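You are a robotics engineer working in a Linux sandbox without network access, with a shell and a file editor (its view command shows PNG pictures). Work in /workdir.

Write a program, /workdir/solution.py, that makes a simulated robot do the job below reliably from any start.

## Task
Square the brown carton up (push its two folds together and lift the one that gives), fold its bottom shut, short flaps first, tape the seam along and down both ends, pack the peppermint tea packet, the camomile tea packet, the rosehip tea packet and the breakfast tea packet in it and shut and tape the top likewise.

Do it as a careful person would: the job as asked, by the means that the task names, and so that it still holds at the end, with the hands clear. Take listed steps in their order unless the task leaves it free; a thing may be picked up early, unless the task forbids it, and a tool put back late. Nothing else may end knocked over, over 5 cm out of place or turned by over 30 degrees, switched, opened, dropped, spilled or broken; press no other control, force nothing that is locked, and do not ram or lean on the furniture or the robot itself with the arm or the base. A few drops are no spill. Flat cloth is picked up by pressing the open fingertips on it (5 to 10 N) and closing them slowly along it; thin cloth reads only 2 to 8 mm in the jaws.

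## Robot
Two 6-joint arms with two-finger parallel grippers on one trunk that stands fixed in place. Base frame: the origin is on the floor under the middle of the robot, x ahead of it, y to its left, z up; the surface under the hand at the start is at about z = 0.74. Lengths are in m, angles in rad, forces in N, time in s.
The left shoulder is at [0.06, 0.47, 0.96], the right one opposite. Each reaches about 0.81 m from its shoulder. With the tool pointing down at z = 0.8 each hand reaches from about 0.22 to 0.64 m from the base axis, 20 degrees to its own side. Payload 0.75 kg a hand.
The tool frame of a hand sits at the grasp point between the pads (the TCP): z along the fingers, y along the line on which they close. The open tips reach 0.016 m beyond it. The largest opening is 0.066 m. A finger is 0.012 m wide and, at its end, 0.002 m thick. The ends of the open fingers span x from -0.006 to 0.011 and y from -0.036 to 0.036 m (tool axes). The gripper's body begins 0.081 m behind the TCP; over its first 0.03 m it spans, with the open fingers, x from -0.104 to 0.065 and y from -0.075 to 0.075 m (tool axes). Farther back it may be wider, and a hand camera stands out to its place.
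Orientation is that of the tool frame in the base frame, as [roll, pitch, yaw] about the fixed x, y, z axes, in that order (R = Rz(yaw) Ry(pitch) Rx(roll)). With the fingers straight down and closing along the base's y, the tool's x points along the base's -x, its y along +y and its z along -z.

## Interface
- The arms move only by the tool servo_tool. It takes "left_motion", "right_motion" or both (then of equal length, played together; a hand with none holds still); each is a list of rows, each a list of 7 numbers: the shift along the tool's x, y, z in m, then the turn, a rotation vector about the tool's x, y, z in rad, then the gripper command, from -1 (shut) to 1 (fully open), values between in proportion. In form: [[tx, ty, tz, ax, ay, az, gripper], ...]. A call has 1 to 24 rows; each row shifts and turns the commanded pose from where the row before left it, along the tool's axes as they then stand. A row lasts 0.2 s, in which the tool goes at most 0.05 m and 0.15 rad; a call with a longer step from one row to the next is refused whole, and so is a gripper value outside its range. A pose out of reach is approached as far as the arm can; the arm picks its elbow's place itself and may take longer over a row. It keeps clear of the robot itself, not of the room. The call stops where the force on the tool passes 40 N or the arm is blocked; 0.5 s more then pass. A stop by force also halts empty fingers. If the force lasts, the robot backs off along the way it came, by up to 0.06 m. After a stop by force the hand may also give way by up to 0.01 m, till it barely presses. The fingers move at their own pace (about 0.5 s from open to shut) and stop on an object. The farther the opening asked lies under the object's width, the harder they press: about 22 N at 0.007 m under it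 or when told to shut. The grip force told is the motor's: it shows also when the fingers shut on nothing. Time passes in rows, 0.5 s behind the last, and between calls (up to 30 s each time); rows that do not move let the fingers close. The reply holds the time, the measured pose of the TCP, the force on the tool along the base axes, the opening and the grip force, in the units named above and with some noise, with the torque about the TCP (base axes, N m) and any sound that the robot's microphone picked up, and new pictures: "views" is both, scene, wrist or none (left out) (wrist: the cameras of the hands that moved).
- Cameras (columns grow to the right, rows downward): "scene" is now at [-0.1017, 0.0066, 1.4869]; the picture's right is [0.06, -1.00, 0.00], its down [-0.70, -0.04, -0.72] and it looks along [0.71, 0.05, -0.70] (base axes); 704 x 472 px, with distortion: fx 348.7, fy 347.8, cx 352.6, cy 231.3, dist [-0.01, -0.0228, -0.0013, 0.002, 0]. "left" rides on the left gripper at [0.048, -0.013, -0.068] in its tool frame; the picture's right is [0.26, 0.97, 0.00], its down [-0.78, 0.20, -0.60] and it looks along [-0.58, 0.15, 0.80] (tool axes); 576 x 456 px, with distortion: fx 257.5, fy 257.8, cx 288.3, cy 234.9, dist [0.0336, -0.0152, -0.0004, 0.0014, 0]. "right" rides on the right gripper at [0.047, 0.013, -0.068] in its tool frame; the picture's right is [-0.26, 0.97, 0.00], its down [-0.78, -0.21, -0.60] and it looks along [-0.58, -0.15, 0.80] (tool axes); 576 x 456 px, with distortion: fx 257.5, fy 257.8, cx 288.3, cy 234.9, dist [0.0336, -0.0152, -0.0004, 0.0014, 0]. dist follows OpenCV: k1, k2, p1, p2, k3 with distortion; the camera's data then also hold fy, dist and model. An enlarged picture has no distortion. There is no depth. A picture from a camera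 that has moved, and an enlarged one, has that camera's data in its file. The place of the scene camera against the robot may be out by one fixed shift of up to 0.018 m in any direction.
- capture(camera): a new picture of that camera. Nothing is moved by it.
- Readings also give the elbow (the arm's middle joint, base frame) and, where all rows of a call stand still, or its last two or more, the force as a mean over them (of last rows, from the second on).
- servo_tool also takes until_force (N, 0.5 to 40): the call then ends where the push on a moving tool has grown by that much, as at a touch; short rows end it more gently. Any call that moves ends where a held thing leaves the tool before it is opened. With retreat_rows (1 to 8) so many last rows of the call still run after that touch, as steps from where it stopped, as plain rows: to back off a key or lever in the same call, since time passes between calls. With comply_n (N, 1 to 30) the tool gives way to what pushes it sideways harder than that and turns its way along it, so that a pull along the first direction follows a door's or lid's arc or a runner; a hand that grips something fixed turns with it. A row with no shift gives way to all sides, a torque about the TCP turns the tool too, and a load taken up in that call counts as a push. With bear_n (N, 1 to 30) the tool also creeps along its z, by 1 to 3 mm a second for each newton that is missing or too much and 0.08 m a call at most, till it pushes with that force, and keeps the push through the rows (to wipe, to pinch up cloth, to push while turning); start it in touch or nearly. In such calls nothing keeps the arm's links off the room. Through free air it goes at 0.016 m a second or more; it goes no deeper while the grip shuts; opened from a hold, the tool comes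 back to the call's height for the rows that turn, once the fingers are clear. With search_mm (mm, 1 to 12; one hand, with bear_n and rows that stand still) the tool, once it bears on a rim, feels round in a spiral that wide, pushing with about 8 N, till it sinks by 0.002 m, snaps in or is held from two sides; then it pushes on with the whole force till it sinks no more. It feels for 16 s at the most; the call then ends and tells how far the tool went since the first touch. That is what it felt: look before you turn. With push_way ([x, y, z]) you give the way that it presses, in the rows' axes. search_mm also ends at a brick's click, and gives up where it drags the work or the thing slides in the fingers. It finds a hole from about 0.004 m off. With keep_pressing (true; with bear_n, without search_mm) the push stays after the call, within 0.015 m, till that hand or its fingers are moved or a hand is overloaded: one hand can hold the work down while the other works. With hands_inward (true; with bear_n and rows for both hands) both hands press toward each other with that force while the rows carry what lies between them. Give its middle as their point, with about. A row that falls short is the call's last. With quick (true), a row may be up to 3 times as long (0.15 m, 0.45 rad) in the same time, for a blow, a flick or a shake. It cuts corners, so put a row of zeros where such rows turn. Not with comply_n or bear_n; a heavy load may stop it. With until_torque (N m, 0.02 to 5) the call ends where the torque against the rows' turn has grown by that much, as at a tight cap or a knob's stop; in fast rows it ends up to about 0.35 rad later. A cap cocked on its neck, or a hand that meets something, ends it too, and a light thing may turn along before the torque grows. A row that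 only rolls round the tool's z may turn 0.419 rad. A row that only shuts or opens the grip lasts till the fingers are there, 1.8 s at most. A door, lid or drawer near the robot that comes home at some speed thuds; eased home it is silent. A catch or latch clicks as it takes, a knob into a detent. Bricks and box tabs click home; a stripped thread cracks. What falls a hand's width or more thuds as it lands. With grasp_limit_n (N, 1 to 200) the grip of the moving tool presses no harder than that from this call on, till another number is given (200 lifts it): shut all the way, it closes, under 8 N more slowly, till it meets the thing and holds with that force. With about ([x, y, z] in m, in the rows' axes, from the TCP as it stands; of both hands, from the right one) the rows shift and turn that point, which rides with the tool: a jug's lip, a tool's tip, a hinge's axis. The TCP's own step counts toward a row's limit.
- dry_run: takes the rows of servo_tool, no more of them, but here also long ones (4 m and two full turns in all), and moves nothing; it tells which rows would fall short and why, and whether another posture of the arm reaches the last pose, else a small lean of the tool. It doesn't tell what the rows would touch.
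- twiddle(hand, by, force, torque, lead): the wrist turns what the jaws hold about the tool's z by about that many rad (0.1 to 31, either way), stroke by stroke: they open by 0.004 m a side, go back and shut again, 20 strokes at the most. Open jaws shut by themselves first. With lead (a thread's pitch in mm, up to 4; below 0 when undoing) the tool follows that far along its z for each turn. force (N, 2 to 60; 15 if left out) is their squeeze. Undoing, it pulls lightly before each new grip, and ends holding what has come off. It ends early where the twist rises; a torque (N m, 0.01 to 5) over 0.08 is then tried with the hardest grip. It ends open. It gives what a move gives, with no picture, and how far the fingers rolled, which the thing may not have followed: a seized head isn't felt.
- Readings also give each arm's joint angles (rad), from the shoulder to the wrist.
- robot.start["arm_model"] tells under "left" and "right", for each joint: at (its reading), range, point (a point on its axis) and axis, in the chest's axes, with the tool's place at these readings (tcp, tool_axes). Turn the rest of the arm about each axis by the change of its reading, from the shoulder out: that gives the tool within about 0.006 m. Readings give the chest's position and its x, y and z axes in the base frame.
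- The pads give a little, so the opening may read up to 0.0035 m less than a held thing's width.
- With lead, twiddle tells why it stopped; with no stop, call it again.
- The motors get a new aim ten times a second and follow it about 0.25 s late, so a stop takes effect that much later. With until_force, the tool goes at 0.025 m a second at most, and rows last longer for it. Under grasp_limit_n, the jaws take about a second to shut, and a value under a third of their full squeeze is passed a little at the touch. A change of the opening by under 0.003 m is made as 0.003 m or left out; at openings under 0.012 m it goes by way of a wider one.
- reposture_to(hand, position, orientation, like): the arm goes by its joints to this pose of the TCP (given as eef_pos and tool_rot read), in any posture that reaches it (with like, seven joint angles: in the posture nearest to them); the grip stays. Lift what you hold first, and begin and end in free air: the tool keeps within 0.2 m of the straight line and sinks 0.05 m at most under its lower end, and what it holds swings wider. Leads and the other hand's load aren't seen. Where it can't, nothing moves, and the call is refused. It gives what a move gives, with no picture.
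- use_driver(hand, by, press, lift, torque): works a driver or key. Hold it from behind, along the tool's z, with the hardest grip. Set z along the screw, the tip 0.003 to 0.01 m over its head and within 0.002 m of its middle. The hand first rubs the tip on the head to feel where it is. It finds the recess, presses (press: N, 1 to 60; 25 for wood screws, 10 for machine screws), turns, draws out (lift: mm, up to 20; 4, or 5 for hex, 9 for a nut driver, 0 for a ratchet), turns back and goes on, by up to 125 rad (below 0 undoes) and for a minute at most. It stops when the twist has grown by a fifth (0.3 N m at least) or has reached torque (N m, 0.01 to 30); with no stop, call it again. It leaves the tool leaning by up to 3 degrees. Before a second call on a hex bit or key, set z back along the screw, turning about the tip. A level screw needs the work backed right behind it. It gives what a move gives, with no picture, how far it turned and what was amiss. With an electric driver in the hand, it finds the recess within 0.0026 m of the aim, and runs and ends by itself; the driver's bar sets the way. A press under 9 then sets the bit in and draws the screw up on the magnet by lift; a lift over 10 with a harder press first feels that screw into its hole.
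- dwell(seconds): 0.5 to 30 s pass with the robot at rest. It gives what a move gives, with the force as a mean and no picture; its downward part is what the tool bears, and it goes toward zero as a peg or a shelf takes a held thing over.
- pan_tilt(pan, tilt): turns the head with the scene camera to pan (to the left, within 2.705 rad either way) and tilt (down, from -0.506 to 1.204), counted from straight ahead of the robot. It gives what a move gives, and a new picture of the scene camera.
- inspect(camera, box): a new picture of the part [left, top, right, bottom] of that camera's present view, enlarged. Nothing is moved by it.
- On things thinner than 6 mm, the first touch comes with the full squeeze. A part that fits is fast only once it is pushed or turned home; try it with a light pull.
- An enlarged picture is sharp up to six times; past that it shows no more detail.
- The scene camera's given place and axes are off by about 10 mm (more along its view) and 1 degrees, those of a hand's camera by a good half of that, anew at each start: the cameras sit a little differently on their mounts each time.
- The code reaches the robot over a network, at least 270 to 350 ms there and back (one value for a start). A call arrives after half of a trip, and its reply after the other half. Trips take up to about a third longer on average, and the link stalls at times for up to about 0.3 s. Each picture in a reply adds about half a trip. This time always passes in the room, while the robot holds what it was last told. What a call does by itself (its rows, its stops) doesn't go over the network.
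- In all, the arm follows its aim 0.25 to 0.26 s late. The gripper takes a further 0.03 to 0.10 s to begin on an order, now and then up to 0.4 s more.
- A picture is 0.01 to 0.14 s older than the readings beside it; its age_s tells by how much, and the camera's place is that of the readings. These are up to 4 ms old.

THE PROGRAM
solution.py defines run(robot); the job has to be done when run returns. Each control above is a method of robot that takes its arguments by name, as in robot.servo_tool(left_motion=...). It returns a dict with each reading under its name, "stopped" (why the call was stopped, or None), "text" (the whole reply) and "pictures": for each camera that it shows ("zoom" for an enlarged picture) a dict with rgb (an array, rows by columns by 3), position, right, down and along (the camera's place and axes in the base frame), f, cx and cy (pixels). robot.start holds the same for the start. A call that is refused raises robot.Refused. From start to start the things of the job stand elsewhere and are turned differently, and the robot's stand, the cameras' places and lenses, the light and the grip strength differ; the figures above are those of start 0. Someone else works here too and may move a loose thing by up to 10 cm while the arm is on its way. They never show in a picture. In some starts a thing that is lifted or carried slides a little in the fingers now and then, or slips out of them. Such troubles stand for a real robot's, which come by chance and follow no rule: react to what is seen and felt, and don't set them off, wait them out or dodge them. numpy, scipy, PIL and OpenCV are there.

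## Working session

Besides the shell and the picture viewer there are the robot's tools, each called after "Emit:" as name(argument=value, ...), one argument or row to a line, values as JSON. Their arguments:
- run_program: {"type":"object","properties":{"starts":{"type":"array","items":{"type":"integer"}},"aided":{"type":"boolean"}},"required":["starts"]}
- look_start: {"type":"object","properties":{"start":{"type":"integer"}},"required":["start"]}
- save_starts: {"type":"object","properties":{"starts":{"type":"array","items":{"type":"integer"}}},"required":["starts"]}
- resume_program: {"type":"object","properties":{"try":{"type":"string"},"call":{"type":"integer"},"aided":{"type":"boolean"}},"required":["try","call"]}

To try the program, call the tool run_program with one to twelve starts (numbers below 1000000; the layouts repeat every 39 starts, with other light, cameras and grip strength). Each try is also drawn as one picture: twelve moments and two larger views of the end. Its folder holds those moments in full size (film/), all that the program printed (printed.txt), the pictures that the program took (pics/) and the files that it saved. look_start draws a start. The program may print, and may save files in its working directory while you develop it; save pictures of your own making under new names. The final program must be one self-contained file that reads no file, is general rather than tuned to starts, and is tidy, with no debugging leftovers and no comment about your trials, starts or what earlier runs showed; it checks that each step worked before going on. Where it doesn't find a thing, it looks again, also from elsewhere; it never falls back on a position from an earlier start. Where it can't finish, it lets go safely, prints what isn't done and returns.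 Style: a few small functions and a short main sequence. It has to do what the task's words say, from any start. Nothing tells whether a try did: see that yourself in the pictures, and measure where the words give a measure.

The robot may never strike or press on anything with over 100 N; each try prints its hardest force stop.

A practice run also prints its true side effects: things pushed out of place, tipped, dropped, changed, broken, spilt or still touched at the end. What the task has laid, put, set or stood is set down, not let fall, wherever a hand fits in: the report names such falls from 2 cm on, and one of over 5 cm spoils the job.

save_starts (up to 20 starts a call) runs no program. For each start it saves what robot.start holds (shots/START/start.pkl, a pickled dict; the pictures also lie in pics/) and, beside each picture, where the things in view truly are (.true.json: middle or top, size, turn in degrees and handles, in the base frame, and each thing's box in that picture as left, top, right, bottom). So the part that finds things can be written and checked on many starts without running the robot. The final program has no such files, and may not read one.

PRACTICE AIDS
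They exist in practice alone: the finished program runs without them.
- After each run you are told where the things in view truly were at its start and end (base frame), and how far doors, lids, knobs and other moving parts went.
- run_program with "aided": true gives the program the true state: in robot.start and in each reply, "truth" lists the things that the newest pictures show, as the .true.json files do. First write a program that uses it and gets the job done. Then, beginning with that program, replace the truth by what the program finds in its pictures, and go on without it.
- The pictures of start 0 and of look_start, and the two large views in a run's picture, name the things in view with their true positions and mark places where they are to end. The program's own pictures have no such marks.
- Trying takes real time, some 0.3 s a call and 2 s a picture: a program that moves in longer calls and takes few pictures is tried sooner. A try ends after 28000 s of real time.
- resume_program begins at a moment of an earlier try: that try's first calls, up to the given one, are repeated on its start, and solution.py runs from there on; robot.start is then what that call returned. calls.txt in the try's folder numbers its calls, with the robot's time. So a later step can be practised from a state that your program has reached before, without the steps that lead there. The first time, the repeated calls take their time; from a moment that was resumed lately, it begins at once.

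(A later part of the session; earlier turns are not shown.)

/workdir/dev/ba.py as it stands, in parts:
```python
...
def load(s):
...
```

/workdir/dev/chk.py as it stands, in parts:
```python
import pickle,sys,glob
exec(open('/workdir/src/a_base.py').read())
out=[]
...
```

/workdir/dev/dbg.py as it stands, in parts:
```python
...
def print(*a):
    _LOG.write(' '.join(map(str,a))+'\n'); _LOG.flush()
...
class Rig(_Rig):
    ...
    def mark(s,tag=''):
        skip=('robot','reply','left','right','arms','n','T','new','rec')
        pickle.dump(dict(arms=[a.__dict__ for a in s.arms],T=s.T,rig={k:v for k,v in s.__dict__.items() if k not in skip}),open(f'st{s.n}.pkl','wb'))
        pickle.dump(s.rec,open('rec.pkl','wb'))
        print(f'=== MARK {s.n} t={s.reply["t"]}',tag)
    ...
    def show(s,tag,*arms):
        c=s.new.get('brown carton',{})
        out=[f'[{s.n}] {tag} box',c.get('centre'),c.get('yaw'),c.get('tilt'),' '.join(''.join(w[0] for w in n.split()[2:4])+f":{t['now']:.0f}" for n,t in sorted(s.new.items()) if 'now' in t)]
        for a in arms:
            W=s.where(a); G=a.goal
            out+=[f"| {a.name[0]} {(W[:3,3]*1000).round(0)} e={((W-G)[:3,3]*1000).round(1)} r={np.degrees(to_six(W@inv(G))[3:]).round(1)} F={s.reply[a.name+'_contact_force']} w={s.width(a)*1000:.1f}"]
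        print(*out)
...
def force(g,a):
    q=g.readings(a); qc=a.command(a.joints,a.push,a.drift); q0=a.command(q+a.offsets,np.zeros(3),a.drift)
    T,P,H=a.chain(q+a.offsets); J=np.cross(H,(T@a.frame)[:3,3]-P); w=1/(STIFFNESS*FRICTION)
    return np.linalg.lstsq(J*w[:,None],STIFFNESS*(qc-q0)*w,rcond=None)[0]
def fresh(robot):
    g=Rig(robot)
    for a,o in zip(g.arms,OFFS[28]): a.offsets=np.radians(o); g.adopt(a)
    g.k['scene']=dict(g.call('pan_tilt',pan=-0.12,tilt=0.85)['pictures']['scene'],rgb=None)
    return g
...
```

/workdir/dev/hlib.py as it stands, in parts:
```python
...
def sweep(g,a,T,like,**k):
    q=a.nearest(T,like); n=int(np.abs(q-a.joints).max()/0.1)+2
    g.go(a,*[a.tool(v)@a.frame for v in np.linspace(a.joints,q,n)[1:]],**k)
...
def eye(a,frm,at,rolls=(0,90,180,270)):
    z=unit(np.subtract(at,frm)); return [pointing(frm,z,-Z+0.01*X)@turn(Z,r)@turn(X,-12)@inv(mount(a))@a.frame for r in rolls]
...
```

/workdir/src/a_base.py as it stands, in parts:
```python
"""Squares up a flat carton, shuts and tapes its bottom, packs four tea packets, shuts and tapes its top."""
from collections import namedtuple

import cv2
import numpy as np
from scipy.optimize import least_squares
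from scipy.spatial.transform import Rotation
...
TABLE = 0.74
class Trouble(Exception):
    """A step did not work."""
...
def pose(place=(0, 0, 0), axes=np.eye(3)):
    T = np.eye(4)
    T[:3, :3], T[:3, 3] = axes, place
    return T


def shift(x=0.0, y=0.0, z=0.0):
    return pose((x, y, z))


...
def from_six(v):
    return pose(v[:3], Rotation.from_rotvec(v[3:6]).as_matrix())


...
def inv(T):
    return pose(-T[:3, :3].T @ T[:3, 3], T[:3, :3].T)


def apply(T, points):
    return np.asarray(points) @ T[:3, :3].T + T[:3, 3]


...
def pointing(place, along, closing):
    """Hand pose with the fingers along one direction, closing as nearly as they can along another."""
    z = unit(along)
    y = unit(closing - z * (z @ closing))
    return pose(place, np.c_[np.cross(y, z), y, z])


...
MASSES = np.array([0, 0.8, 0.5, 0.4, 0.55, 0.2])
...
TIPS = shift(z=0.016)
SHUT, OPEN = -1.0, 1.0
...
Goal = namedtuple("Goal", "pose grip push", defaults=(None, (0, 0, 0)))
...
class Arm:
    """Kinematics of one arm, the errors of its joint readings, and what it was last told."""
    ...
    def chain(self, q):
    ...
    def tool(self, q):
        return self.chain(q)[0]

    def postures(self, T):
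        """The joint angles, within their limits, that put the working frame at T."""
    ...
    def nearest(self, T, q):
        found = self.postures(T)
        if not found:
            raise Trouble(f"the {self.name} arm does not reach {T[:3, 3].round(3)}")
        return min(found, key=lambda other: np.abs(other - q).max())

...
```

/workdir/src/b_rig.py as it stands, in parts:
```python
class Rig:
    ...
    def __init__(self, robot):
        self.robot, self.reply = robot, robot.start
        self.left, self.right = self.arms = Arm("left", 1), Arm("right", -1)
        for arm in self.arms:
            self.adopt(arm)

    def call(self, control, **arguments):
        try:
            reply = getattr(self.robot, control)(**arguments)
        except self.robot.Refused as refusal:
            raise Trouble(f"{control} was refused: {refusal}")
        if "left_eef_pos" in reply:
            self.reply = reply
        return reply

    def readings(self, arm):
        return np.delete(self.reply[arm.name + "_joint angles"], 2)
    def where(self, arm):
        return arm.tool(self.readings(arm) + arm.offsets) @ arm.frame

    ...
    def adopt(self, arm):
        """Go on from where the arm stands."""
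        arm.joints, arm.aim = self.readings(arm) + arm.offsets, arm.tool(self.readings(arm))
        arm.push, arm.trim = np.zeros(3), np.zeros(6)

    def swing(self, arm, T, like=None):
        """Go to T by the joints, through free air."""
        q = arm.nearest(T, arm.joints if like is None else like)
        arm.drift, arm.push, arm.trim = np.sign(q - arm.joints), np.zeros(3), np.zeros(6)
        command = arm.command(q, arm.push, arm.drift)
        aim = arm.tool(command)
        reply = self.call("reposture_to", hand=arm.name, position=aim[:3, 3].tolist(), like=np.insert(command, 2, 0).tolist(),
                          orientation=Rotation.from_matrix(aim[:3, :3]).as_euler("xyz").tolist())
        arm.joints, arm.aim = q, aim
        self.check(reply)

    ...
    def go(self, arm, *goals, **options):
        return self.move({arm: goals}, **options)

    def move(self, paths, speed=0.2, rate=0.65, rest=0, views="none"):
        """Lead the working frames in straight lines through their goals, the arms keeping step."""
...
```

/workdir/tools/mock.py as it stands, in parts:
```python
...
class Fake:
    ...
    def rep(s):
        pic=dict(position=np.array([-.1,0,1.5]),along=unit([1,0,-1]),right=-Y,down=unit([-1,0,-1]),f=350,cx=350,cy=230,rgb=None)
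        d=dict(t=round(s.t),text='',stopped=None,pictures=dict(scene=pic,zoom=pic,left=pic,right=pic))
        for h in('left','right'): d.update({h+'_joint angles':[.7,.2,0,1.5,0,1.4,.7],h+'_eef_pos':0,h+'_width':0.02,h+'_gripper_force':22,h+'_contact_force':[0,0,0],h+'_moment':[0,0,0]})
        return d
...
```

View /tmp/m.png

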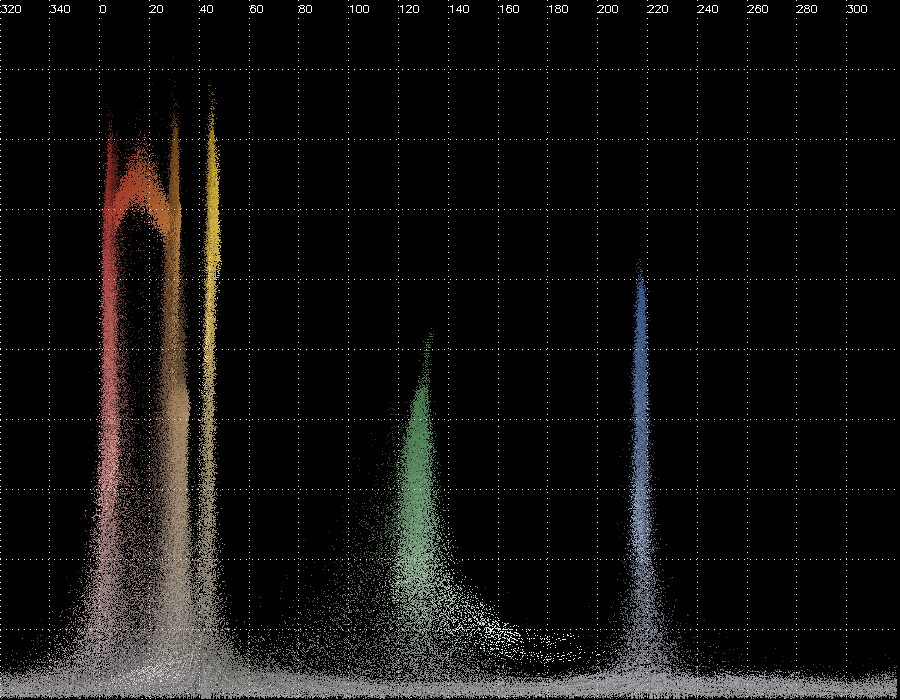

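```bash
cd /workdir && cp -r src src_old && cat > src/c_vision.py <<'E'
# ---------------------------------------------------------------- cameras

HEAD = dict(pan=-0.12, tilt=0.85)
CELL = 0.00125
GRID = np.stack(np.broadcast_arrays(np.arange(0.15, 0.9, CELL), np.arange(-0.9, 0.6, CELL)[:, None], TABLE), -1)
COLOURS = {  # hue, its tolerance, least and greatest saturation
    "card": (31, 8, 0.22, 0.6), "tape": (29, 9, 0.58, 1), "red": (3, 11, 0.25, 1),
    "yellow": (47, 7, 0.3, 1), "green": (130, 30, 0.16, 1), "blue": (217, 14, 0.25, 1)}


def given_place(picture):
    return pose(picture["position"], Rotation.from_matrix(np.c_[picture["right"], picture["down"], picture["along"]]).as_matrix())


def hits(camera, rays, height=TABLE):
    """Where rays, given in a camera's axes, meet a level plane."""
    rays = rays @ camera[:3, :3].T
    return camera[:3, 3] + rays * (height - camera[2, 3]) / rays[..., 2:]


class View:
    """A picture with its camera's true place, its colours balanced on the table's grey."""

    def __init__(self, picture, place, grey):
        self.place, self.rgb = place, (picture["rgb"] / grey).astype(np.float32)
        self.lens = np.array([[picture["f"], 0, picture["cx"]], [0, picture.get("fy", picture["f"]), picture["cy"]], [0, 0, 1]])
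        self.distortion = np.array(picture.get("dist", np.zeros(5)), float)
        self.hue, self.saturation, self.value = cv2.split(cv2.cvtColor(cv2.GaussianBlur(self.rgb, (0, 0), 0.7), cv2.COLOR_RGB2HSV))
        self.plain = (self.saturation < 0.2) & (self.value > 0.55)

    def pixels(self, points):
        x, y, z = np.moveaxis(apply(inv(self.place), points), -1, 0)
        x, y = x / np.maximum(z, 0.004), y / np.maximum(z, 0.004)
        (k1, k2, p1, p2, _), r2 = self.distortion, np.minimum(x * x + y * y, 2.5)
        swell = 1 + k1 * r2 + k2 * r2 * r2 + 2 * (p1 * y + p2 * x)
        return np.stack([x * swell + p2 * r2, y * swell + p1 * r2], -1) * self.lens.diagonal()[:2] + self.lens[:2, 2]

    def from_above(self, image):
        return cv2.remap(image.astype(np.float32), self.pixels(GRID).astype(np.float32), None, cv2.INTER_LINEAR)

    def coloured(self, colour):
        hue, tolerance, least, most = COLOURS[colour]
        return ((np.abs((self.hue - hue + 180) % 360 - 180) < tolerance) & (self.value > 0.2)
                & (self.saturation > least) & (self.saturation <= most))

    def patch(self, colour, height, allowed, least):
        """The place and filled outline of the largest patch of a colour, of at least that area, at an allowed place."""
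        mask = cv2.morphologyEx(self.coloured(colour).astype(np.uint8), cv2.MORPH_CLOSE, np.ones((3, 3)))
        outlines, _ = cv2.findContours(cv2.medianBlur(mask, 3), cv2.RETR_EXTERNAL, cv2.CHAIN_APPROX_NONE)
        for outline in sorted(outlines, key=cv2.contourArea, reverse=True)[:20]:
            ray = cv2.undistortPoints(outline.mean(0, keepdims=True), self.lens, self.distortion)
            place, hull = hits(self.place, np.append(ray, 1), height), cv2.convexHull(outline)
            depth = apply(inv(self.place), place)[2]
            if depth > 0 and allowed(place) and cv2.contourArea(hull) * (depth / self.lens[0, 0]) ** 2 > least:
                return place, cv2.fillConvexPoly(0 * mask, hull, 1) > 0
        raise Trouble(f"nothing {colour} is in sight")

    def votes(self, mask):
        """1 where a thing shows, -1 where the background does, and 0 where it may be hidden."""
        return cv2.GaussianBlur(np.where(mask, 1, -1 * self.plain).astype(np.float32), (0, 0), 1.5)

    def outline(self, solids):
        mask = np.zeros(self.plain.shape, np.uint8)
        for points in (self.pixels(np.array(solids)) * 16).astype(np.int32):
            cv2.fillConvexPoly(mask, cv2.convexHull(points), 1, shift=4)
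        return mask

    def cover(self, votes, solids):
        mask = self.outline(solids)
        return cv2.mean(votes, mask)[0] * cv2.countNonZero(mask)


def climb(score, guesses, steps):
    """The parameters with the best score, sought from the best guess."""
    best = np.array(max(guesses, key=score), float)
    for size in (1, -0.4, 0.15):
        simplex = best + size * np.vstack([np.zeros(len(steps)), np.diag(steps)])
        best = minimize(lambda p: -score(p), best, method="Nelder-Mead", options=dict(initial_simplex=simplex, maxfev=25 * len(steps))).x
    return best


class Eyes:
    """The three cameras."""

    def __init__(self, rig):
        self.rig, self.correction = rig, np.eye(4)
        self.greys = {name: np.full(3, 128.0) for name in ("scene", "left", "right")}
        self.scene = rig.reply["pictures"]["scene"]
        for arm in rig.arms:
            arm.mount = inv(arm.tool(rig.readings(arm))) @ given_place(rig.reply["pictures"][arm.name])

    def of_scene(self, picture):
        return View(picture, given_place(picture) @ self.correction, self.greys["scene"])

    def of_hand(self, arm, picture, readings):
        return View(picture, arm.tool(readings + arm.offsets) @ arm.mount, self.greys[arm.name])

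    def turn_head(self, pan=0.0):
        self.scene = self.rig.call("pan_tilt", pan=HEAD["pan"] + pan, tilt=HEAD["tilt"])["pictures"]["scene"]
        return self.of_scene(self.scene)

    def zoom(self, place, half):
        """An enlarged picture of the scene, reaching that far to either side of a place."""
        whole, size = self.of_scene(self.scene), np.array(self.scene["rgb"].shape[1::-1])
        reach = size * min(0.5, half * self.scene["f"] / apply(inv(whole.place), place)[2] / size[0])
        middle = np.clip(whole.pixels(place), reach, size - reach)
        box = [int(edge) for edge in (*(middle - reach), *(middle + reach))]
        return self.of_scene(self.rig.call("inspect", camera="scene", box=box)["pictures"]["zoom"])

    def hand(self, arm):
        picture = self.rig.call("capture", camera=arm.name)["pictures"][arm.name]
        return self.of_hand(arm, picture, self.rig.readings(arm))


# ---------------------------------------------------------------- calibration on the table's speckles

ASIDE = np.array([-1.1, -0.4, 1.9, 0.0, 1.6, 0.0])
LOOKOUTS = np.array([[-0.1, 0.4, 2.3, 1.6, 1.6, -1.7], [0.8, 0.5, 1.0, -0.4, 1.6, -2.2], [-0.1, -0.1, 2.3, 0.2, 0.6, -1.0],
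                     [1.1, -0.1, 2.4, -0.8, 0.6, -0.9], [0.8, 0.1, 2.1, 0.6, 0.5, 0.8], [0.1, 0.7, 1.4, 1.3, 1.7, 1.9],
                     [0.1, -0.5, 2.1, 0.4, 1.1, 2.3], [0.9, 0.3, 2.0, -0.8, 1.2, 1.5]])


def speckles(view):
    """The table's fine pattern as seen from above, and where it shows."""
    rays, rgb = apply(inv(view.place), GRID), view.from_above(view.rgb)
    light, smooth = np.log(rgb.mean(2) + 0.04), cv2.blur(rgb, (5, 5))
    pattern = cv2.GaussianBlur(light, (0, 0), 1) - cv2.GaussianBlur(light, (0, 0), 4)
    unfit = ((np.abs(pattern) > 0.09) | (light < -0.85) | (smooth.min(2) < 0.7 * smooth.max(2))
             | (rays[..., 2] < 0.55 * np.linalg.norm(rays, axis=2)) | (rays[..., 2] > 0.002 * view.lens[0, 0]))
    shown = 1 - cv2.dilate(unfit.astype(np.float32), np.ones((11, 11)))
    pattern *= shown
    return pattern / np.sqrt(np.abs(cv2.blur(pattern ** 2, (41, 41))) / (cv2.blur(shown, (41, 41)) + 1e-3) + 1e-7), shown


def table_grey(views):
    patches = [view.from_above(view.rgb)[speckles(view)[1] > 0] for view in views]
    return np.median(np.vstack(patches), axis=0)


def match_speckles(view, chart, reach, size=28):
    """Pairs of table places: where this view shows a patch of speckles, and where the chart does."""
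    (pattern, shown), pairs = speckles(view), []
    for i, j in product(range(reach, len(chart) - size - reach, 18), range(reach, len(chart.T) - size - reach, 18)):
        if shown[i:i + size, j:j + size].mean() < 0.8:
            continue
        likeness = cv2.matchTemplate(chart[i - reach:i + size + reach, j - reach:j + size + reach], pattern[i:i + size, j:j + size], cv2.TM_CCORR)
        _, peak, _, (x, y) = cv2.minMaxLoc(likeness)
        if peak > 0.3 * size ** 2 and 0 < min(x, y) and max(x, y) < 2 * reach:
            fine = [(a - c) / (2 * (a + c - 2 * b)) for a, b, c in (likeness[y, x - 1:x + 2], likeness[y - 1:y + 2, x])]
            here = GRID[i:i + size, j:j + size].mean((0, 1))
            pairs.append([here, here + CELL * np.array([x + fine[0] - reach, y + fine[1] - reach, 0])])
    if len(pairs) < 8:
        return []
    _, agree = cv2.estimateAffinePartial2D(*(np.array(pairs)[:, k, :2] * 1000 for k in (0, 1)), ransacReprojThreshold=5)
    return np.array(pairs)[agree.ravel() > 0]


def adjust(eyes, sightings, errors):
    """Find the errors of the cameras' places and of the joint readings under which all pictures agree."""
    scene, spread = given_place(eyes.scene), np.r_[[0.012] * 3, [0.02] * 3, ([0.03, 0.01, 0.01] + [0.06] * 3 + [0.005] * 3 + [0.01] * 3) * 2]

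    def misses(errors):
        own = dict(zip(eyes.rig.arms, errors[6:].reshape(2, 2, 6)))
        return [(hits(arm.tool(readings + own[arm][0]) @ mount @ from_six(own[arm][1]), hand_rays)
                 - hits(scene @ from_six(errors[:6]), scene_rays))[:, :2] for arm, readings, mount, hand_rays, scene_rays in sightings]

    def residuals(errors):
        return np.r_[np.concatenate(misses(errors)).ravel() / 0.004, errors / spread]

    def forgiving(squares):
        root = np.where(np.arange(len(squares)) < len(squares) - len(spread), np.sqrt(1 + 8 * squares), 1)
        return np.array([2 * squares / (1 + root), 1 / root, 0 * root])

    errors = least_squares(residuals, errors, x_scale=spread, loss=forgiving, max_nfev=25).x
    return errors, [np.median(np.linalg.norm(miss, axis=1)) for miss in misses(errors)]


def calibrate(rig, eyes):
    """Let the hands' cameras find, from many postures, the speckles that the scene camera sees."""
    eyes.turn_head()
    zooms = [eyes.zoom(np.array([x, y, TABLE]), 0.27) for x in (0.35, 0.62) for y in (0.28, -0.1, -0.5)]
    shots, errors = [], np.zeros(30)
    for joints in LOOKOUTS:
        pictures = rig.sweep({arm: joints for arm in rig.arms}, views="wrist")["pictures"]
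        shots += [(arm, pictures[arm.name], rig.readings(arm)) for arm in rig.arms]
    rig.sweep({arm: ASIDE for arm in rig.arms})
    mounts = {arm: arm.mount for arm in rig.arms}
    for reach in (72, 16, 5):
        patterns, shown = zip(*map(speckles, zooms))
        chart, sightings = sum(patterns) / np.maximum(sum(shown), 1), []
        for arm, picture, readings in shots:
            view = eyes.of_hand(arm, picture, readings)
            pairs = match_speckles(view, chart, reach)
            if len(pairs) >= 8:
                pairs = pairs[::1 + len(pairs) // 60]
                sightings.append((arm, readings, mounts[arm], apply(inv(view.place), pairs[:, 0]), apply(inv(zooms[0].place), pairs[:, 1])))
        if len(sightings) < 4:
            raise Trouble("the cameras do not make out the table")
        errors, misses = adjust(eyes, sightings, errors)
        eyes.correction = from_six(errors[:6])
        for view in zooms:
            view.place = given_place(eyes.scene) @ eyes.correction
        for arm, (offsets, slip) in zip(rig.arms, errors[6:].reshape(2, 2, 6)):
            arm.joints, arm.offsets, arm.mount = arm.joints - arm.offsets + offsets, offsets, mounts[arm] @ from_six(slip)
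    if np.sum(np.less(misses, 0.002)) < 11:
        raise Trouble("the cameras and the arms do not agree")
    eyes.greys["scene"] *= table_grey(zooms)
    for arm in rig.arms:
        eyes.greys[arm.name] *= table_grey([eyes.of_hand(*shot) for shot in shots if shot[0] is arm])


E
python3 - <<'E'
s=open('/workdir/src/a_base.py').read()
s=s.replace("from collections import namedtuple\n","import re\nfrom collections import namedtuple\nfrom itertools import product\n").replace("import least_squares","import least_squares, minimize")
open('/workdir/src/a_base.py','w').write(s)
s=open('/workdir/src/b_rig.py').read()
s=s.replace('''        self.robot, self.reply = robot, robot.start
''','''        self.robot, self.reply, self.rips = robot, robot.start, 0
''').replace('''            self.reply = reply
        return reply
''','''            self.reply = reply
        self.rips += len(re.findall(r"\\brip\\b", reply["text"]))
        return reply
''').replace('''    def swing(self, arm, T, like=None):
        """Go to T by the joints, through free air."""
        q = arm.nearest(T, arm.joints if like is None else like)
''','''    def sweep(self, postures, speed=0.24, **options):
        """Turn all joints evenly to new angles."""
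        count = 2 + int(max(np.abs(q - arm.joints).max() for arm, q in postures.items()) / 0.1)
        return self.move({arm: [arm.tool(q) @ arm.frame for q in np.linspace(arm.joints, end, count)[1:]]
                          for arm, end in postures.items()}, speed=speed, rate=0.72, **options)

    def swing(self, arm, q):
        """Let the robot take an arm through free air to a posture, flipping the wrist over if need be."""
''')
open('/workdir/src/b_rig.py','w').write(s)
E
python3 - <<'E'
import pickle,numpy as np
np.set_printoptions(precision=2,suppress=True,linewidth=200)
Q=[];P=[]
for s in range(39):
    d=pickle.load(open(f'/workdir/shots/{s}/start.pkl','rb')); Q.append(d['left_joint angles']+d['right_joint angles']); P.append(d['left_eef_pos']+d['right_eef_pos'])
print(np.min(Q,0),np.max(Q,0),np.min(P,0),np.max(P,0),sep='\n'); print(d.keys(),d['pictures'].keys(),d['pictures']['left'].keys())
E
head -8 runs/013_start28/calls.txt | cut -c1-150; grep reposture runs/013_start28/calls.txt | head -5| cut -c1-100
```

```text
[-0.88 -0.08  0.    0.93 -0.    1.29 -0.88  0.39 -0.03  0.    0.27  0.    1.29  0.38]
[1.08 0.55 0.   1.93 0.   1.75 1.08 1.12 0.98 0.   1.9  0.   2.04 1.11]
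[ 0.27  0.05  0.97  0.27 -0.33  0.94]
[0.46 0.75 1.07 0.43 0.01 1.07]
dict_keys(['stopped', 'text', 't', 'left_eef_pos', 'left_tool_rot', 'left_contact_force', 'left_moment', 'left_width', 'left_gripper_force', 'left_joint angles', 'left_elbow', 'right_eef_pos', 'right_tool_rot', 'right_contact_force', 'right_moment', 'right_width', 'right_gripper_force', 'right_joint angles', 'right_elbow', 'chest position', 'chest axes', 'head pan, tilt', 'pictures', 'arm_model']) dict_keys(['scene', 'right', 'left']) dict_keys(['position', 'right', 'down', 'along', 'f', 'cx', 'cy', 'fy', 'dist', 'model', 'age_s', 'rgb'])
1 2.5 s servo_tool
2 5.3 s servo_tool
3 6.6 s pan_tilt
4 7.0 s inspect
5 7.5 s inspect
6 7.9 s inspect
7 8.4 s inspect
8 8.8 s inspect
10 12.5 s reposture_to
12 16.7 s reposture_to
14 19.5 s reposture_to
16 23.1 s reposture_to
18 26.6 s reposture_to
```

```bash
cd /workdir && sed -i 's/rig.sweep({arm: joints for arm in rig.arms}, views="wrist")/rig.sweep({arm: joints for arm in rig.arms}, rest=1, views="wrist")/' src/c_vision.py && cat > dev/k1.py <<'E'
_adjust=adjust
def adjust(eyes,s,e):
    t=time.time(); e,m=_adjust(eyes,s,e); print('adjust',round(time.time()-t,1),[len(x[3]) for x in s],(np.array(m)*1000).round(1)); print('   ',(e[:3]*1000).round(1),np.degrees(e[3:6]).round(2),np.degrees(e[6:12]).round(2),np.degrees(e[18:24]).round(2)); return e,m
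@guarded
def run(robot):
    g=Rig(robot); L,R=g.arms; eyes=Eyes(g)
    g.sweep({L:ASIDE,R:ASIDE}); print(g.reply['t'])
    calibrate(g,eyes); print(eyes.greys); eyes.turn_head(); g.k['eyes']={k:v for k,v in eyes.__dict__.items() if k!='rig'}; g.mark()
    T=pointing((0.14,0.12,0.87),-Z,Y); g.swing(L,L.nearest(T,L.joints)); g.go(L,Goal(T,SHUT),rest=2)
    g.go(L,Goal(shift(z=-0.04)@T,push=-5*Z),speed=0.04); g.show('board',L); print(force(g,L)); g.go(L,T)
E
cat src/a_base.py src/b_rig.py src/c_vision.py dev/dbg.py dev/hlib.py dev/k1.py > solution.py; python3 -c "import solution"
```

```text
(no output)
```

Emit:
run_program(
  starts=[28,12],
  aided=true,
)

```text
start 28: the program ran to its end; ended at 71 s after 23 calls; force stops 0; side effects: none; picture: runs/048_start28/film.png
truly, at the start (base frame, m): brown carton middle [0.438, -0.094, 0.742], turned -89.0 degrees; peppermint tea packet middle [0.347, 0.184, 0.759], turned -4.0 degrees; brown carton inside top [0.396, -0.094, 0.818], turned -89.0 degrees; camomile tea packet middle [0.47, 0.312, 0.759], turned -43.0 degrees; rosehip tea packet middle [0.492, 0.157, 0.759], turned 72.0 degrees; breakfast tea packet middle [0.655, 0.24, 0.759], turned -165.0 degrees; brown carton left bottom flap middle [0.355, -0.06, 0.748], turned to 0.0 degrees (shut 90.0, open 0.0); brown carton front bottom flap middle [0.352, -0.095, 0.742], turned to 0.0 degrees (shut 90.0, open 0.0); brown carton left wall middle [0.438, -0.058, 0.748], turned to 2.0 degrees (shut 90.0, open 0.0); brown carton back bottom flap middle [0.355, -0.245, 0.751], turned to 0.0 degrees (shut 90.0, open 0.0); brown carton back wall middle [0.442, -0.243, 0.751], turned to 178.0 degrees (shut 90.0, open 0.0); brown carton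 left top flap middle [0.52, -0.057, 0.748], turned to 0.0 degrees (shut 90.0, open 0.0); brown carton front top flap middle [0.525, -0.092, 0.742], turned to 0.0 degrees (shut 90.0, open 0.0); brown carton back top flap middle [0.528, -0.242, 0.751], turned to 0.0 degrees (shut 90.0, open 0.0)
truly, at the end (base frame, m): peppermint tea packet middle [0.347, 0.184, 0.759], turned -4.0 degrees; brown carton inside top [0.396, -0.094, 0.818], turned -89.0 degrees; camomile tea packet middle [0.47, 0.312, 0.759], turned -43.0 degrees; rosehip tea packet middle [0.492, 0.157, 0.759], turned 72.0 degrees; breakfast tea packet middle [0.655, 0.24, 0.759], turned -165.0 degrees
truly, parts that move: brown carton left bottom flap turns from 90 (shut) to 0 (open) degrees: 0 at the start, 0 to 0 on the way, 0 at the end; brown carton front bottom flap turns from 90 (shut) to 0 (open) degrees: 0 at the start, 0 to 0 on the way, 0 at the end; brown carton left wall turns from 90 (shut) to 0 (open) degrees: 2 at the start, 2 to 2 on the way, 2 at the end; brown carton back bottom flap turns from 90 (shut) to 0 (open) degrees: 0 at the start, 0 to 0 on the way, 0 at the end; brown carton back wall turns from 90 (shut) to 0 (open) degrees: 178 at the start, 178 to 178 on the way, 178 at the end; brown carton left top flap turns from 90 (shut) to 0 (open) degrees: 0 at the start, 0 to 0 on the way, 0 at the end; brown carton front top flap turns from 90 (shut) to 0 (open) degrees: 0 at the start, 0 to 0 on the way, 0 at the end; brown carton back top flap turns from 90 (shut) to 0 (open) degrees: 0 at the start, 0 to 0 on the way, 0 at the end

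start 12: the program ran to its end; ended at 103 s after 29 calls; force stops 0; side effects: none; picture: runs/048_start12/film.png
truly, at the start (base frame, m): brown carton middle [0.466, -0.072, 0.742], turned -101.0 degrees; peppermint tea packet middle [0.457, 0.197, 0.759], turned 175.0 degrees; brown carton inside top [0.424, -0.064, 0.818], turned -101.0 degrees; camomile tea packet middle [0.383, 0.313, 0.759], turned -64.0 degrees; rosehip tea packet middle [0.56, 0.288, 0.759], turned 74.0 degrees; breakfast tea packet middle [0.573, 0.109, 0.759], turned 35.0 degrees; brown carton left bottom flap middle [0.392, -0.021, 0.748], turned to 0.0 degrees (shut 90.0, open 0.0); brown carton front bottom flap middle [0.381, -0.055, 0.742], turned to 0.0 degrees (shut 90.0, open 0.0); brown carton left wall middle [0.473, -0.038, 0.748], turned to 2.0 degrees (shut 90.0, open 0.0); brown carton back bottom flap middle [0.351, -0.202, 0.751], turned to 0.0 degrees (shut 90.0, open 0.0); brown carton back wall middle [0.436, -0.219, 0.751], turned to 178.0 degrees (shut 90.0, open 0.0); brown carton left top flap middle [0.553, -0.054, 0.748], turned to 0.0 degrees (shut 90.0, open 0.0); brown carton front top flap middle [0.55, -0.089, 0.742], turned to 0.0 degrees (shut 90.0, open 0.0); brown carton back top flap middle [0.521, -0.236, 0.751], turned to 0.0 degrees (shut 90.0, open 0.0)
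truly, at the end (base frame, m): peppermint tea packet middle [0.457, 0.197, 0.759], turned 175.0 degrees; brown carton inside top [0.424, -0.064, 0.818], turned -101.0 degrees; camomile tea packet middle [0.383, 0.313, 0.759], turned -64.0 degrees; rosehip tea packet middle [0.56, 0.288, 0.759], turned 74.0 degrees; breakfast tea packet middle [0.573, 0.109, 0.759], turned 35.0 degrees; brown carton left bottom flap middle [0.392, -0.021, 0.748], turned to 0.0 degrees (shut 90.0, open 0.0); brown carton front bottom flap middle [0.381, -0.055, 0.742], turned to 0.0 degrees (shut 90.0, open 0.0); brown carton left wall middle [0.473, -0.038, 0.748], turned to 2.0 degrees (shut 90.0, open 0.0); brown carton back bottom flap middle [0.351, -0.202, 0.751], turned to 0.0 degrees (shut 90.0, open 0.0)
truly, parts that move: brown carton left bottom flap turns from 90 (shut) to 0 (open) degrees: 0 at the start, 0 to 0 on the way, 0 at the end; brown carton front bottom flap turns from 90 (shut) to 0 (open) degrees: 0 at the start, 0 to 0 on the way, 0 at the end; brown carton left wall turns from 90 (shut) to 0 (open) degrees: 2 at the start, 2 to 2 on the way, 2 at the end; brown carton back bottom flap turns from 90 (shut) to 0 (open) degrees: 0 at the start, 0 to 0 on the way, 0 at the end; brown carton back wall turns from 90 (shut) to 0 (open) degrees: 178 at the start, 178 to 178 on the way, 178 at the end; brown carton left top flap turns from 90 (shut) to 0 (open) degrees: 0 at the start, 0 to 0 on the way, 0 at the end; brown carton front top flap turns from 90 (shut) to 0 (open) degrees: 0 at the start, 0 to 0 on the way, 0 at the end; brown carton back top flap turns from 90 (shut) to 0 (open) degrees: 0 at the start, 0 to 0 on the way, 0 at the end
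```

```bash
cd /workdir; cat runs/048*/log.txt | cut -c1-260
```

```text
6.6
adjust 0.3 [30, 42, 50, 32, 54, 39, 27, 32, 42, 33, 44, 40, 25, 39] [0.8 0.6 0.4 0.7 0.4 0.8 0.9 0.6 0.6 0.6 0.5 1.3 1.  0.9]
    [-5.  11.   7.7] [-0.71  0.69 -1.21] [ 1.01 -0.15  0.55 -2.74  0.93 -3.13] [ 0.62  0.36 -0.27 -1.46  1.35 -1.33]
adjust 0.5 [16, 55, 53, 45, 50, 47, 59, 32, 54, 47, 36, 47, 47, 39, 51] [2.1 0.7 1.  0.3 0.9 0.6 1.  1.4 0.9 1.  0.9 1.7 1.4 1.3 0.7]
    [-8.  10.1  7.9] [-0.82  0.8  -1.33] [ 1.01 -0.01  0.57 -2.81  0.99 -3.2 ] [ 0.76  0.34 -0.24 -1.47  1.35 -1.32]
adjust 0.3 [17, 56, 53, 45, 54, 47, 57, 33, 53, 47, 8, 32, 48, 45, 39, 56] [2.2 0.8 1.  0.5 1.  0.9 1.  1.5 0.8 0.9 1.8 1.3 1.7 1.4 1.3 0.6]
    [-8.5  9.7  7.9] [-0.85  0.82 -1.34] [ 1.01 -0.04  0.62 -2.8   0.98 -3.2 ] [ 0.77  0.33 -0.23 -1.46  1.35 -1.31]
{'scene': array([236.469, 239.477, 224.887]), 'left': array([174.961, 163.375, 147.537]), 'right': array([182.625, 165.844, 145.816])}
=== MARK 25 t=93.2 
   [28] >> ["left hand out of reach, approached as far as the arm can: row 6 (row 6: the arm would meet the robot's body; short by 0.007 m and 0.0 rad)"]
[28] board box None None None bb:0 fb:0 lb:0 lw:2 | l [138. 122. 834.] e=[-1.9  1.9  3.8] r=[0.5 0.3 0.2] F=[-0.6, -1.3, 2.1] w=0.0
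[  2.544  -6.419 -16.723]
5.1
adjust 0.6 [35, 46, 31, 40, 26, 53, 20, 38, 27, 21, 44, 32, 12, 35] [0.8 1.6 1.5 0.8 1.  1.1 1.8 0.8 1.9 2.  0.4 0.8 2.  1.2]
    [-3.9 -3.6 19.2] [-0.66 -1.2  -0.58] [ 0.35  0.15  0.06 -3.99  0.92  0.89] [ 1.95 -0.    0.24 -2.49 -4.87  1.4 ]
adjust 0.6 [48, 22, 51, 48, 45, 41, 54, 42, 47, 54, 20, 35, 45, 46, 34, 38] [0.7 2.6 2.1 1.6 1.1 1.9 0.9 2.1 1.  4.  1.5 2.6 1.3 3.9 1.6 4. ]
    [-3.6 -5.7 20.1] [-0.85 -1.24 -0.56] [ 0.38  0.16  0.14 -4.02  0.93  0.9 ] [ 2.17  0.51  0.09 -2.83 -5.    1.9 ]
adjust 0.5 [51, 36, 51, 50, 41, 55, 49, 42, 47, 59, 21, 39, 57, 57, 35, 36] [0.8 1.3 2.2 1.2 1.3 1.4 0.8 2.3 1.  4.3 1.5 2.7 1.1 3.3 1.2 3. ]
    [-6.7 -4.9 19.7] [-0.79 -1.11 -0.58] [ 0.31  0.11  0.18 -4.03  0.91  0.88] [ 2.2   0.52  0.06 -2.81 -5.05  1.95]
TROUBLE the cameras and the arms do not agree
```

```bash
cd /workdir && cat > dev/cal_off.py <<'E'
import sys,glob,time,pickle; sys.path.insert(0,'tools')
from cam import load
for f in ('a_base','b_rig','c_vision'): exec(open(f'src/{f}.py').read())
np.set_printoptions(precision=2,suppress=True,linewidth=220)
class Off(Rig):
    def __init__(s,d):
        s.left,s.right=s.arms=Arm('left',1),Arm('right',-1); s.reply=pickle.load(open(f'shots/{int(d.split("start")[1])}/start.pkl','rb'))
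        s.F={k:sorted(glob.glob(f'{d}/pics/*_{k}.png'))[k!='zoom':] for k in('scene','zoom','left','right')}
        for a in s.arms: s.adopt(a)
    def call(s,c,**k): n='zoom' if c=='inspect' else 'scene'; return dict(pictures={n:load(s.F[n].pop(0))})
    def sweep(s,P,views=None,**k):
        if not views: return
        pics={a.name:load(s.F[a.name].pop(0)) for a in s.arms}
        for a in s.arms: s.reply[a.name+'_joint angles']=np.insert(a.nearest(given_place(pics[a.name])@inv(a.mount)@TIPS,P[a]),2,0)
        return dict(pictures=pics)
_adjust=adjust; LAST={}
def adjust(eyes,s,e):
    t=time.time(); e,m=_adjust(eyes,s,e); LAST.update(s=s,e=e,eyes=eyes); print('adjust',round(time.time()-t,1),len(s),(np.array(m)*1000).round(1)); print('   ',(e[:3]*1000).round(1),np.degrees(e[3:6]).round(2),np.degrees(e[6:12]).round(2),np.degrees(e[18:24]).round(2),e[30:]*1000); return e,m
def cal(d):
    g=Off(d); eyes=Eyes(g)
    try: calibrate(g,eyes)
    except Trouble as e: print(e)
    return g,eyes
if __name__=='__main__':
  import matplotlib; matplotlib.use('Agg')
E
cat > /tmp/t.py <<'E'
__name__='x'; exec(open('dev/cal_off.py').read())
t=time.time(); g,eyes=cal('runs/048_start28'); print(time.time()-t); e=LAST['e']; im=np.zeros((4*260,4*330,3),np.uint8)
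print(e[12:18]*1000,e[24:30]*1000)
for n,(a,q,m,hr,sr) in enumerate(LAST['s']):
    P=hits(given_place(eyes.scene)@eyes.correction,sr); C=a.tool(q+a.offsets)@a.mount; D=hits(C,hr)-P
    px=lambda p:(int(n%4*330+165-(p[1]-C[1,3])*400),int(n//4*260+250-(p[0]-.22)*400))
    cv2.circle(im,px(C[:3,3]),4,(0,0,255),-1)
    for p,d in zip(P,D): cv2.line(im,px(p),px(p+d*10),(255,255,255)); cv2.circle(im,px(p),1,(0,255,0),-1)
cv2.imwrite('/tmp/m.png',im)
E
python3 /tmp/t.py
```

```text
adjust 0.5 14 [0.9 1.2 1.1 0.6 0.8 0.8 3.  0.6 1.7 1.5 0.4 0.8 1.3 1.1]
    [-5.8 -3.2 18.9] [-0.71 -1.09 -0.59] [ 0.39  0.07  0.24 -3.96  0.84  0.82] [ 2.    0.05  0.2  -2.57 -4.71  1.66] []
adjust 0.6 16 [0.8 1.8 2.  1.5 0.7 1.2 0.6 1.5 0.7 3.5 1.2 2.3 0.9 4.4 1.5 3.4]
    [-6.7 -5.8 20.4] [-0.9  -1.13 -0.62] [ 0.29  0.07  0.32 -4.01  0.84  0.81] [ 2.29  0.46  0.09 -2.87 -4.92  2.12] []
adjust 0.7 16 [0.9 1.5 2.  1.1 0.8 1.2 0.5 1.8 0.7 2.9 1.1 2.3 1.  3.9 1.2 3.4]
    [-7.7 -5.4 20.3] [-0.87 -1.09 -0.63] [ 0.26  0.04  0.35 -4.02  0.84  0.79] [ 2.32  0.5   0.02 -2.88 -4.96  2.19] []
20.66101884841919
[ 3.84  0.22 -5.38 -3.5   0.14 -1.32] [ 5.12 11.16 -9.68 15.22 11.17  8.42]
```

View /tmp/m.png

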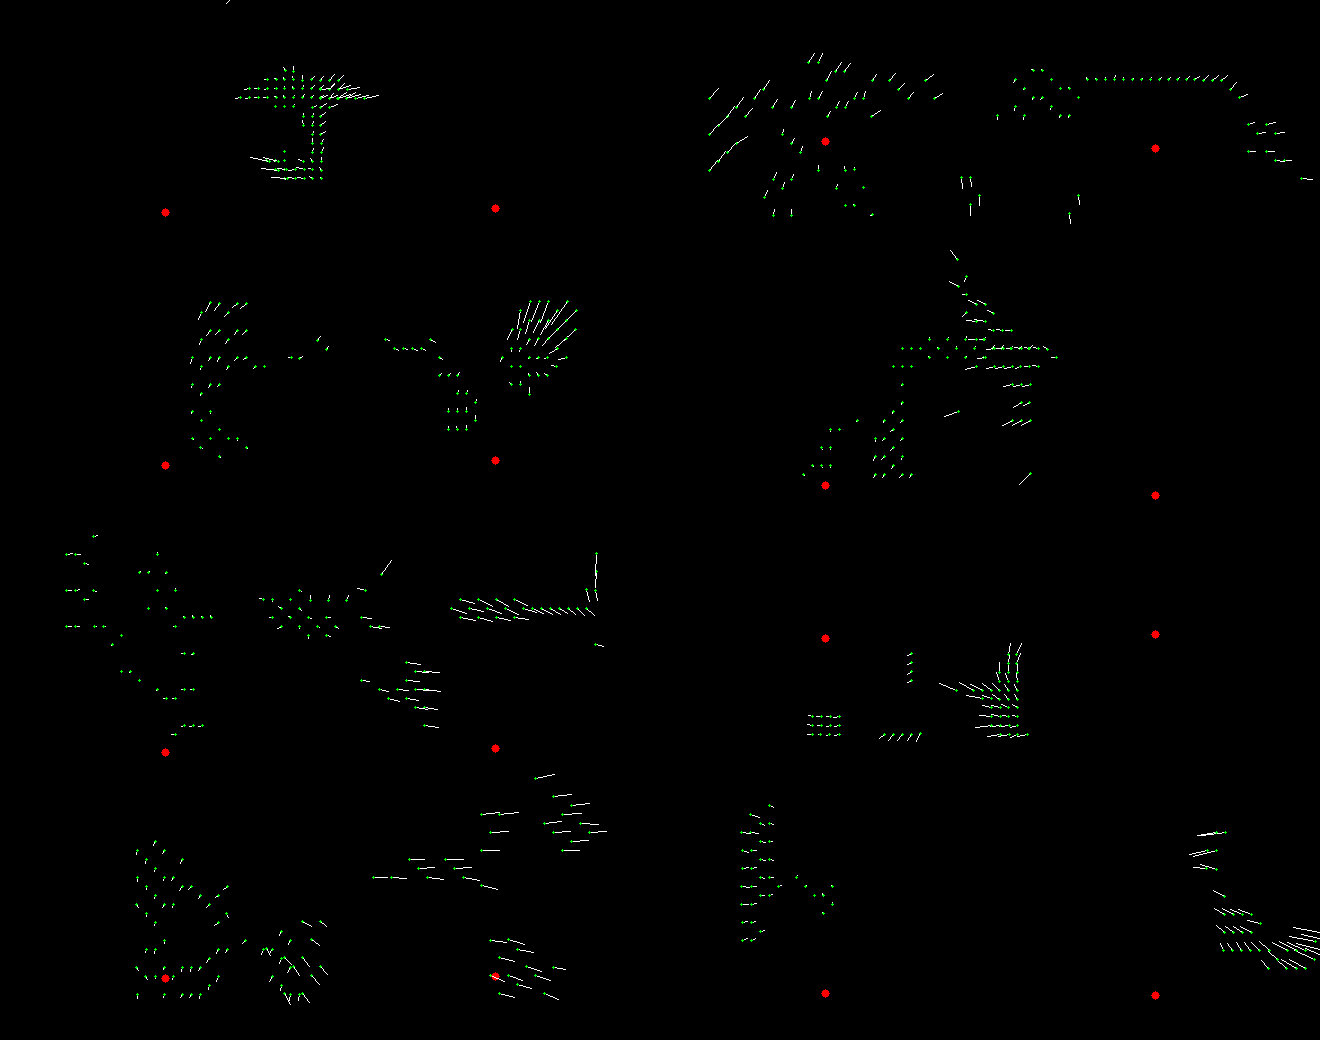

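```bash
cd /workdir && cat > /tmp/t.py <<'E'
__name__='x'; exec(open('dev/cal_off.py').read())
for s in (28,12):
    g,eyes=cal(f'runs/048_start{s}')
    pickle.dump(dict(scene=given_place(eyes.scene),S=[(a.side,*r) for a,*r in LAST['s']],e=LAST['e']),open(f'/tmp/S{s}.pkl','wb'))
E
python3 /tmp/t.py >/dev/null; cat > dev/ba3.py <<'E'
import pickle,sys
for f in ('a_base','b_rig','c_vision'): exec(open(f'src/{f}.py').read())
np.set_printoptions(precision=2,suppress=True,linewidth=220)
ARM={1:Arm('left',1),-1:Arm('right',-1)}
def tau(a,q):
    T,P,H=a.chain(q); M=(P+np.r_[P[1:],[T[:3,3]]])/2; M[5]=apply(T,(-.03,0,-.1))
    return np.array([H[j]@np.cross(MASSES[j:]@(M[j:]-P[j]),-9.81*Z) for j in range(6)])
GR=dict(off=(6,.04),mp=(3,.005),mr=(3,.01),base=(3,.01),tilt=(2,.01),f=(1,.01),k1=(1,.01),cc=(2,.01),sag=(6,.02),bg=(6,.01),bd=(6,.01),gain=(6,.01),sf=(1,.01),tz=(1,.01))
def fit(D,use):
    idx={};n=6;sig=[.012]*3+[.02]*3
    for h in ARM:
        for g in use: idx[h,g]=slice(n,n+GR[g][0]); n+=GR[g][0]; sig+=[GR[g][1]]*GR[g][0]
    sig=np.array(sig); G=lambda x,h,g: x[idx[h,g]] if g in use else np.zeros(GR[g][0])
    TA=[tau(ARM[s[0]],s[1]) for s in D['S']]; LL=np.vstack([ASIDE,LOOKOUTS]); DI=[np.sign(np.diff(LL,axis=0)[np.abs(LOOKOUTS-s[1]).sum(1).argmin()]) for s in D['S']]
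    def one(x):
        out=[]
        for (h,q,m,hr,sr),t,di in zip(D['S'],TA,DI):
            a=ARM[h]; T=a.tool(q+G(x,h,'off')+G(x,h,'sag')*t+G(x,h,'bg')*np.tanh(t/.01)+G(x,h,'bd')*di+G(x,h,'gain')*(q-[.5,.3,1.5,0,1.2,0]))
            T=pose(a.shoulder)@from_six(np.r_[G(x,h,'base'),G(x,h,'tilt'),0])@pose(-a.shoulder)@T@m@from_six(np.r_[G(x,h,'mp'),G(x,h,'mr')])
            r=hr/hr[:,2:]; r[:,:2]=r[:,:2]*(1+G(x,h,'f')+G(x,h,'k1')*(r[:,:2]**2).sum(1)[:,None])+G(x,h,'cc'); z=.74+G(x,1,'tz')
            out.append((hits(T,r,z)-hits(D['scene']@from_six(x[:6]),sr*[1,1,1+G(x,1,'sf')[0]],z))[:,:2])
        return out
    x=least_squares(lambda x:np.r_[np.concatenate(one(x)).ravel()/.002,x/sig],np.zeros(n),x_scale=sig,max_nfev=12).x
    e=np.array([np.median(np.linalg.norm(m,axis=1)) for m in one(x)])*1000
    print(use[3:],'med %.2f max %.2f'%(np.median(e),e.max()),*[x[i]*(1000 if g in('mp','base','tz','f','k1','cc','sf') else 57.3) for (h,g),i in idx.items() if g in use[3:]]); return x
if __name__=='__main__':
  for s in (28,12):
    D=pickle.load(open(f'/tmp/S{s}.pkl','rb'))
    for ex in sys.argv[1:]: fit(D,['off','mp','mr']+[k for k in ex.split(',') if k])
E
python3 dev/ba3.py , base tilt f,k1,cc sag bg bd gain sf,tz
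```

```text
[] med 1.35 max 3.64
['base'] med 1.51 max 3.19 [-0.77 -0.53  2.61] [-8.75 -2.56  2.33]
['tilt'] med 0.87 max 3.10 [ 0.23 -0.17] [-0.48 -0.35]
['f', 'k1', 'cc'] med 1.42 max 3.23 [5.84] [-3.63] [1.68 2.64] [-9.76] [-1.44] [10.85 -5.01]
['sag'] med 0.98 max 3.14 [ 0.    0.03 -0.13 -0.21  0.17  0.5 ] [-0.   -0.03 -0.29  0.34 -0.25 -2.66]
['bg'] med 1.21 max 3.13 [ 0.    0.01  0.02 -0.02 -0.07  0.05] [ 0.    0.04 -0.    0.08 -0.16 -0.05]
['bd'] med 1.12 max 1.74 [-0.01 -0.01 -0.04 -0.01  0.05 -0.09] [-0.02  0.21  0.16 -0.17  0.16  0.09]
['gain'] med 1.08 max 2.92 [-0.09  0.1  -0.08  0.02 -0.06 -0.  ] [-0.01  0.35  0.35 -0.22  0.28  0.05]
['sf', 'tz'] med 1.32 max 3.12 [8.58] [-2.12] [0.] [0.]
[] med 1.09 max 1.69
['base'] med 0.94 max 1.90 [ 0.7  -1.63  4.52] [-0.16 -1.39  0.08]
['tilt'] med 0.72 max 1.34 [ 0.02 -0.65] [-0.12 -0.04]
['f', 'k1', 'cc'] med 1.03 max 1.66 [0.94] [0.58] [2.41 0.98] [2.89] [-2.89] [1.51 2.15]
['sag'] med 0.67 max 1.82 [-0.    0.01 -0.2  -0.67 -0.64 -0.92] [-0.   -0.   -0.    0.17 -0.    1.68]
['bg'] med 0.89 max 2.62 [ 0.   -0.    0.04 -0.02 -0.19 -0.03] [-0.    0.01 -0.    0.03 -0.    0.08]
['bd'] med 0.72 max 1.79 [ 0.04 -0.02 -0.04  0.02  0.19 -0.09] [ 0.05  0.1   0.06 -0.01 -0.01 -0.01]
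['gain'] med 0.87 max 2.45 [0.06 0.74 0.39 0.02 0.23 0.07] [ 0.02  0.06  0.04 -0.04  0.01 -0.01]
['sf', 'tz'] med 0.95 max 1.44 [8.48] [-1.8] [0.] [0.]
```

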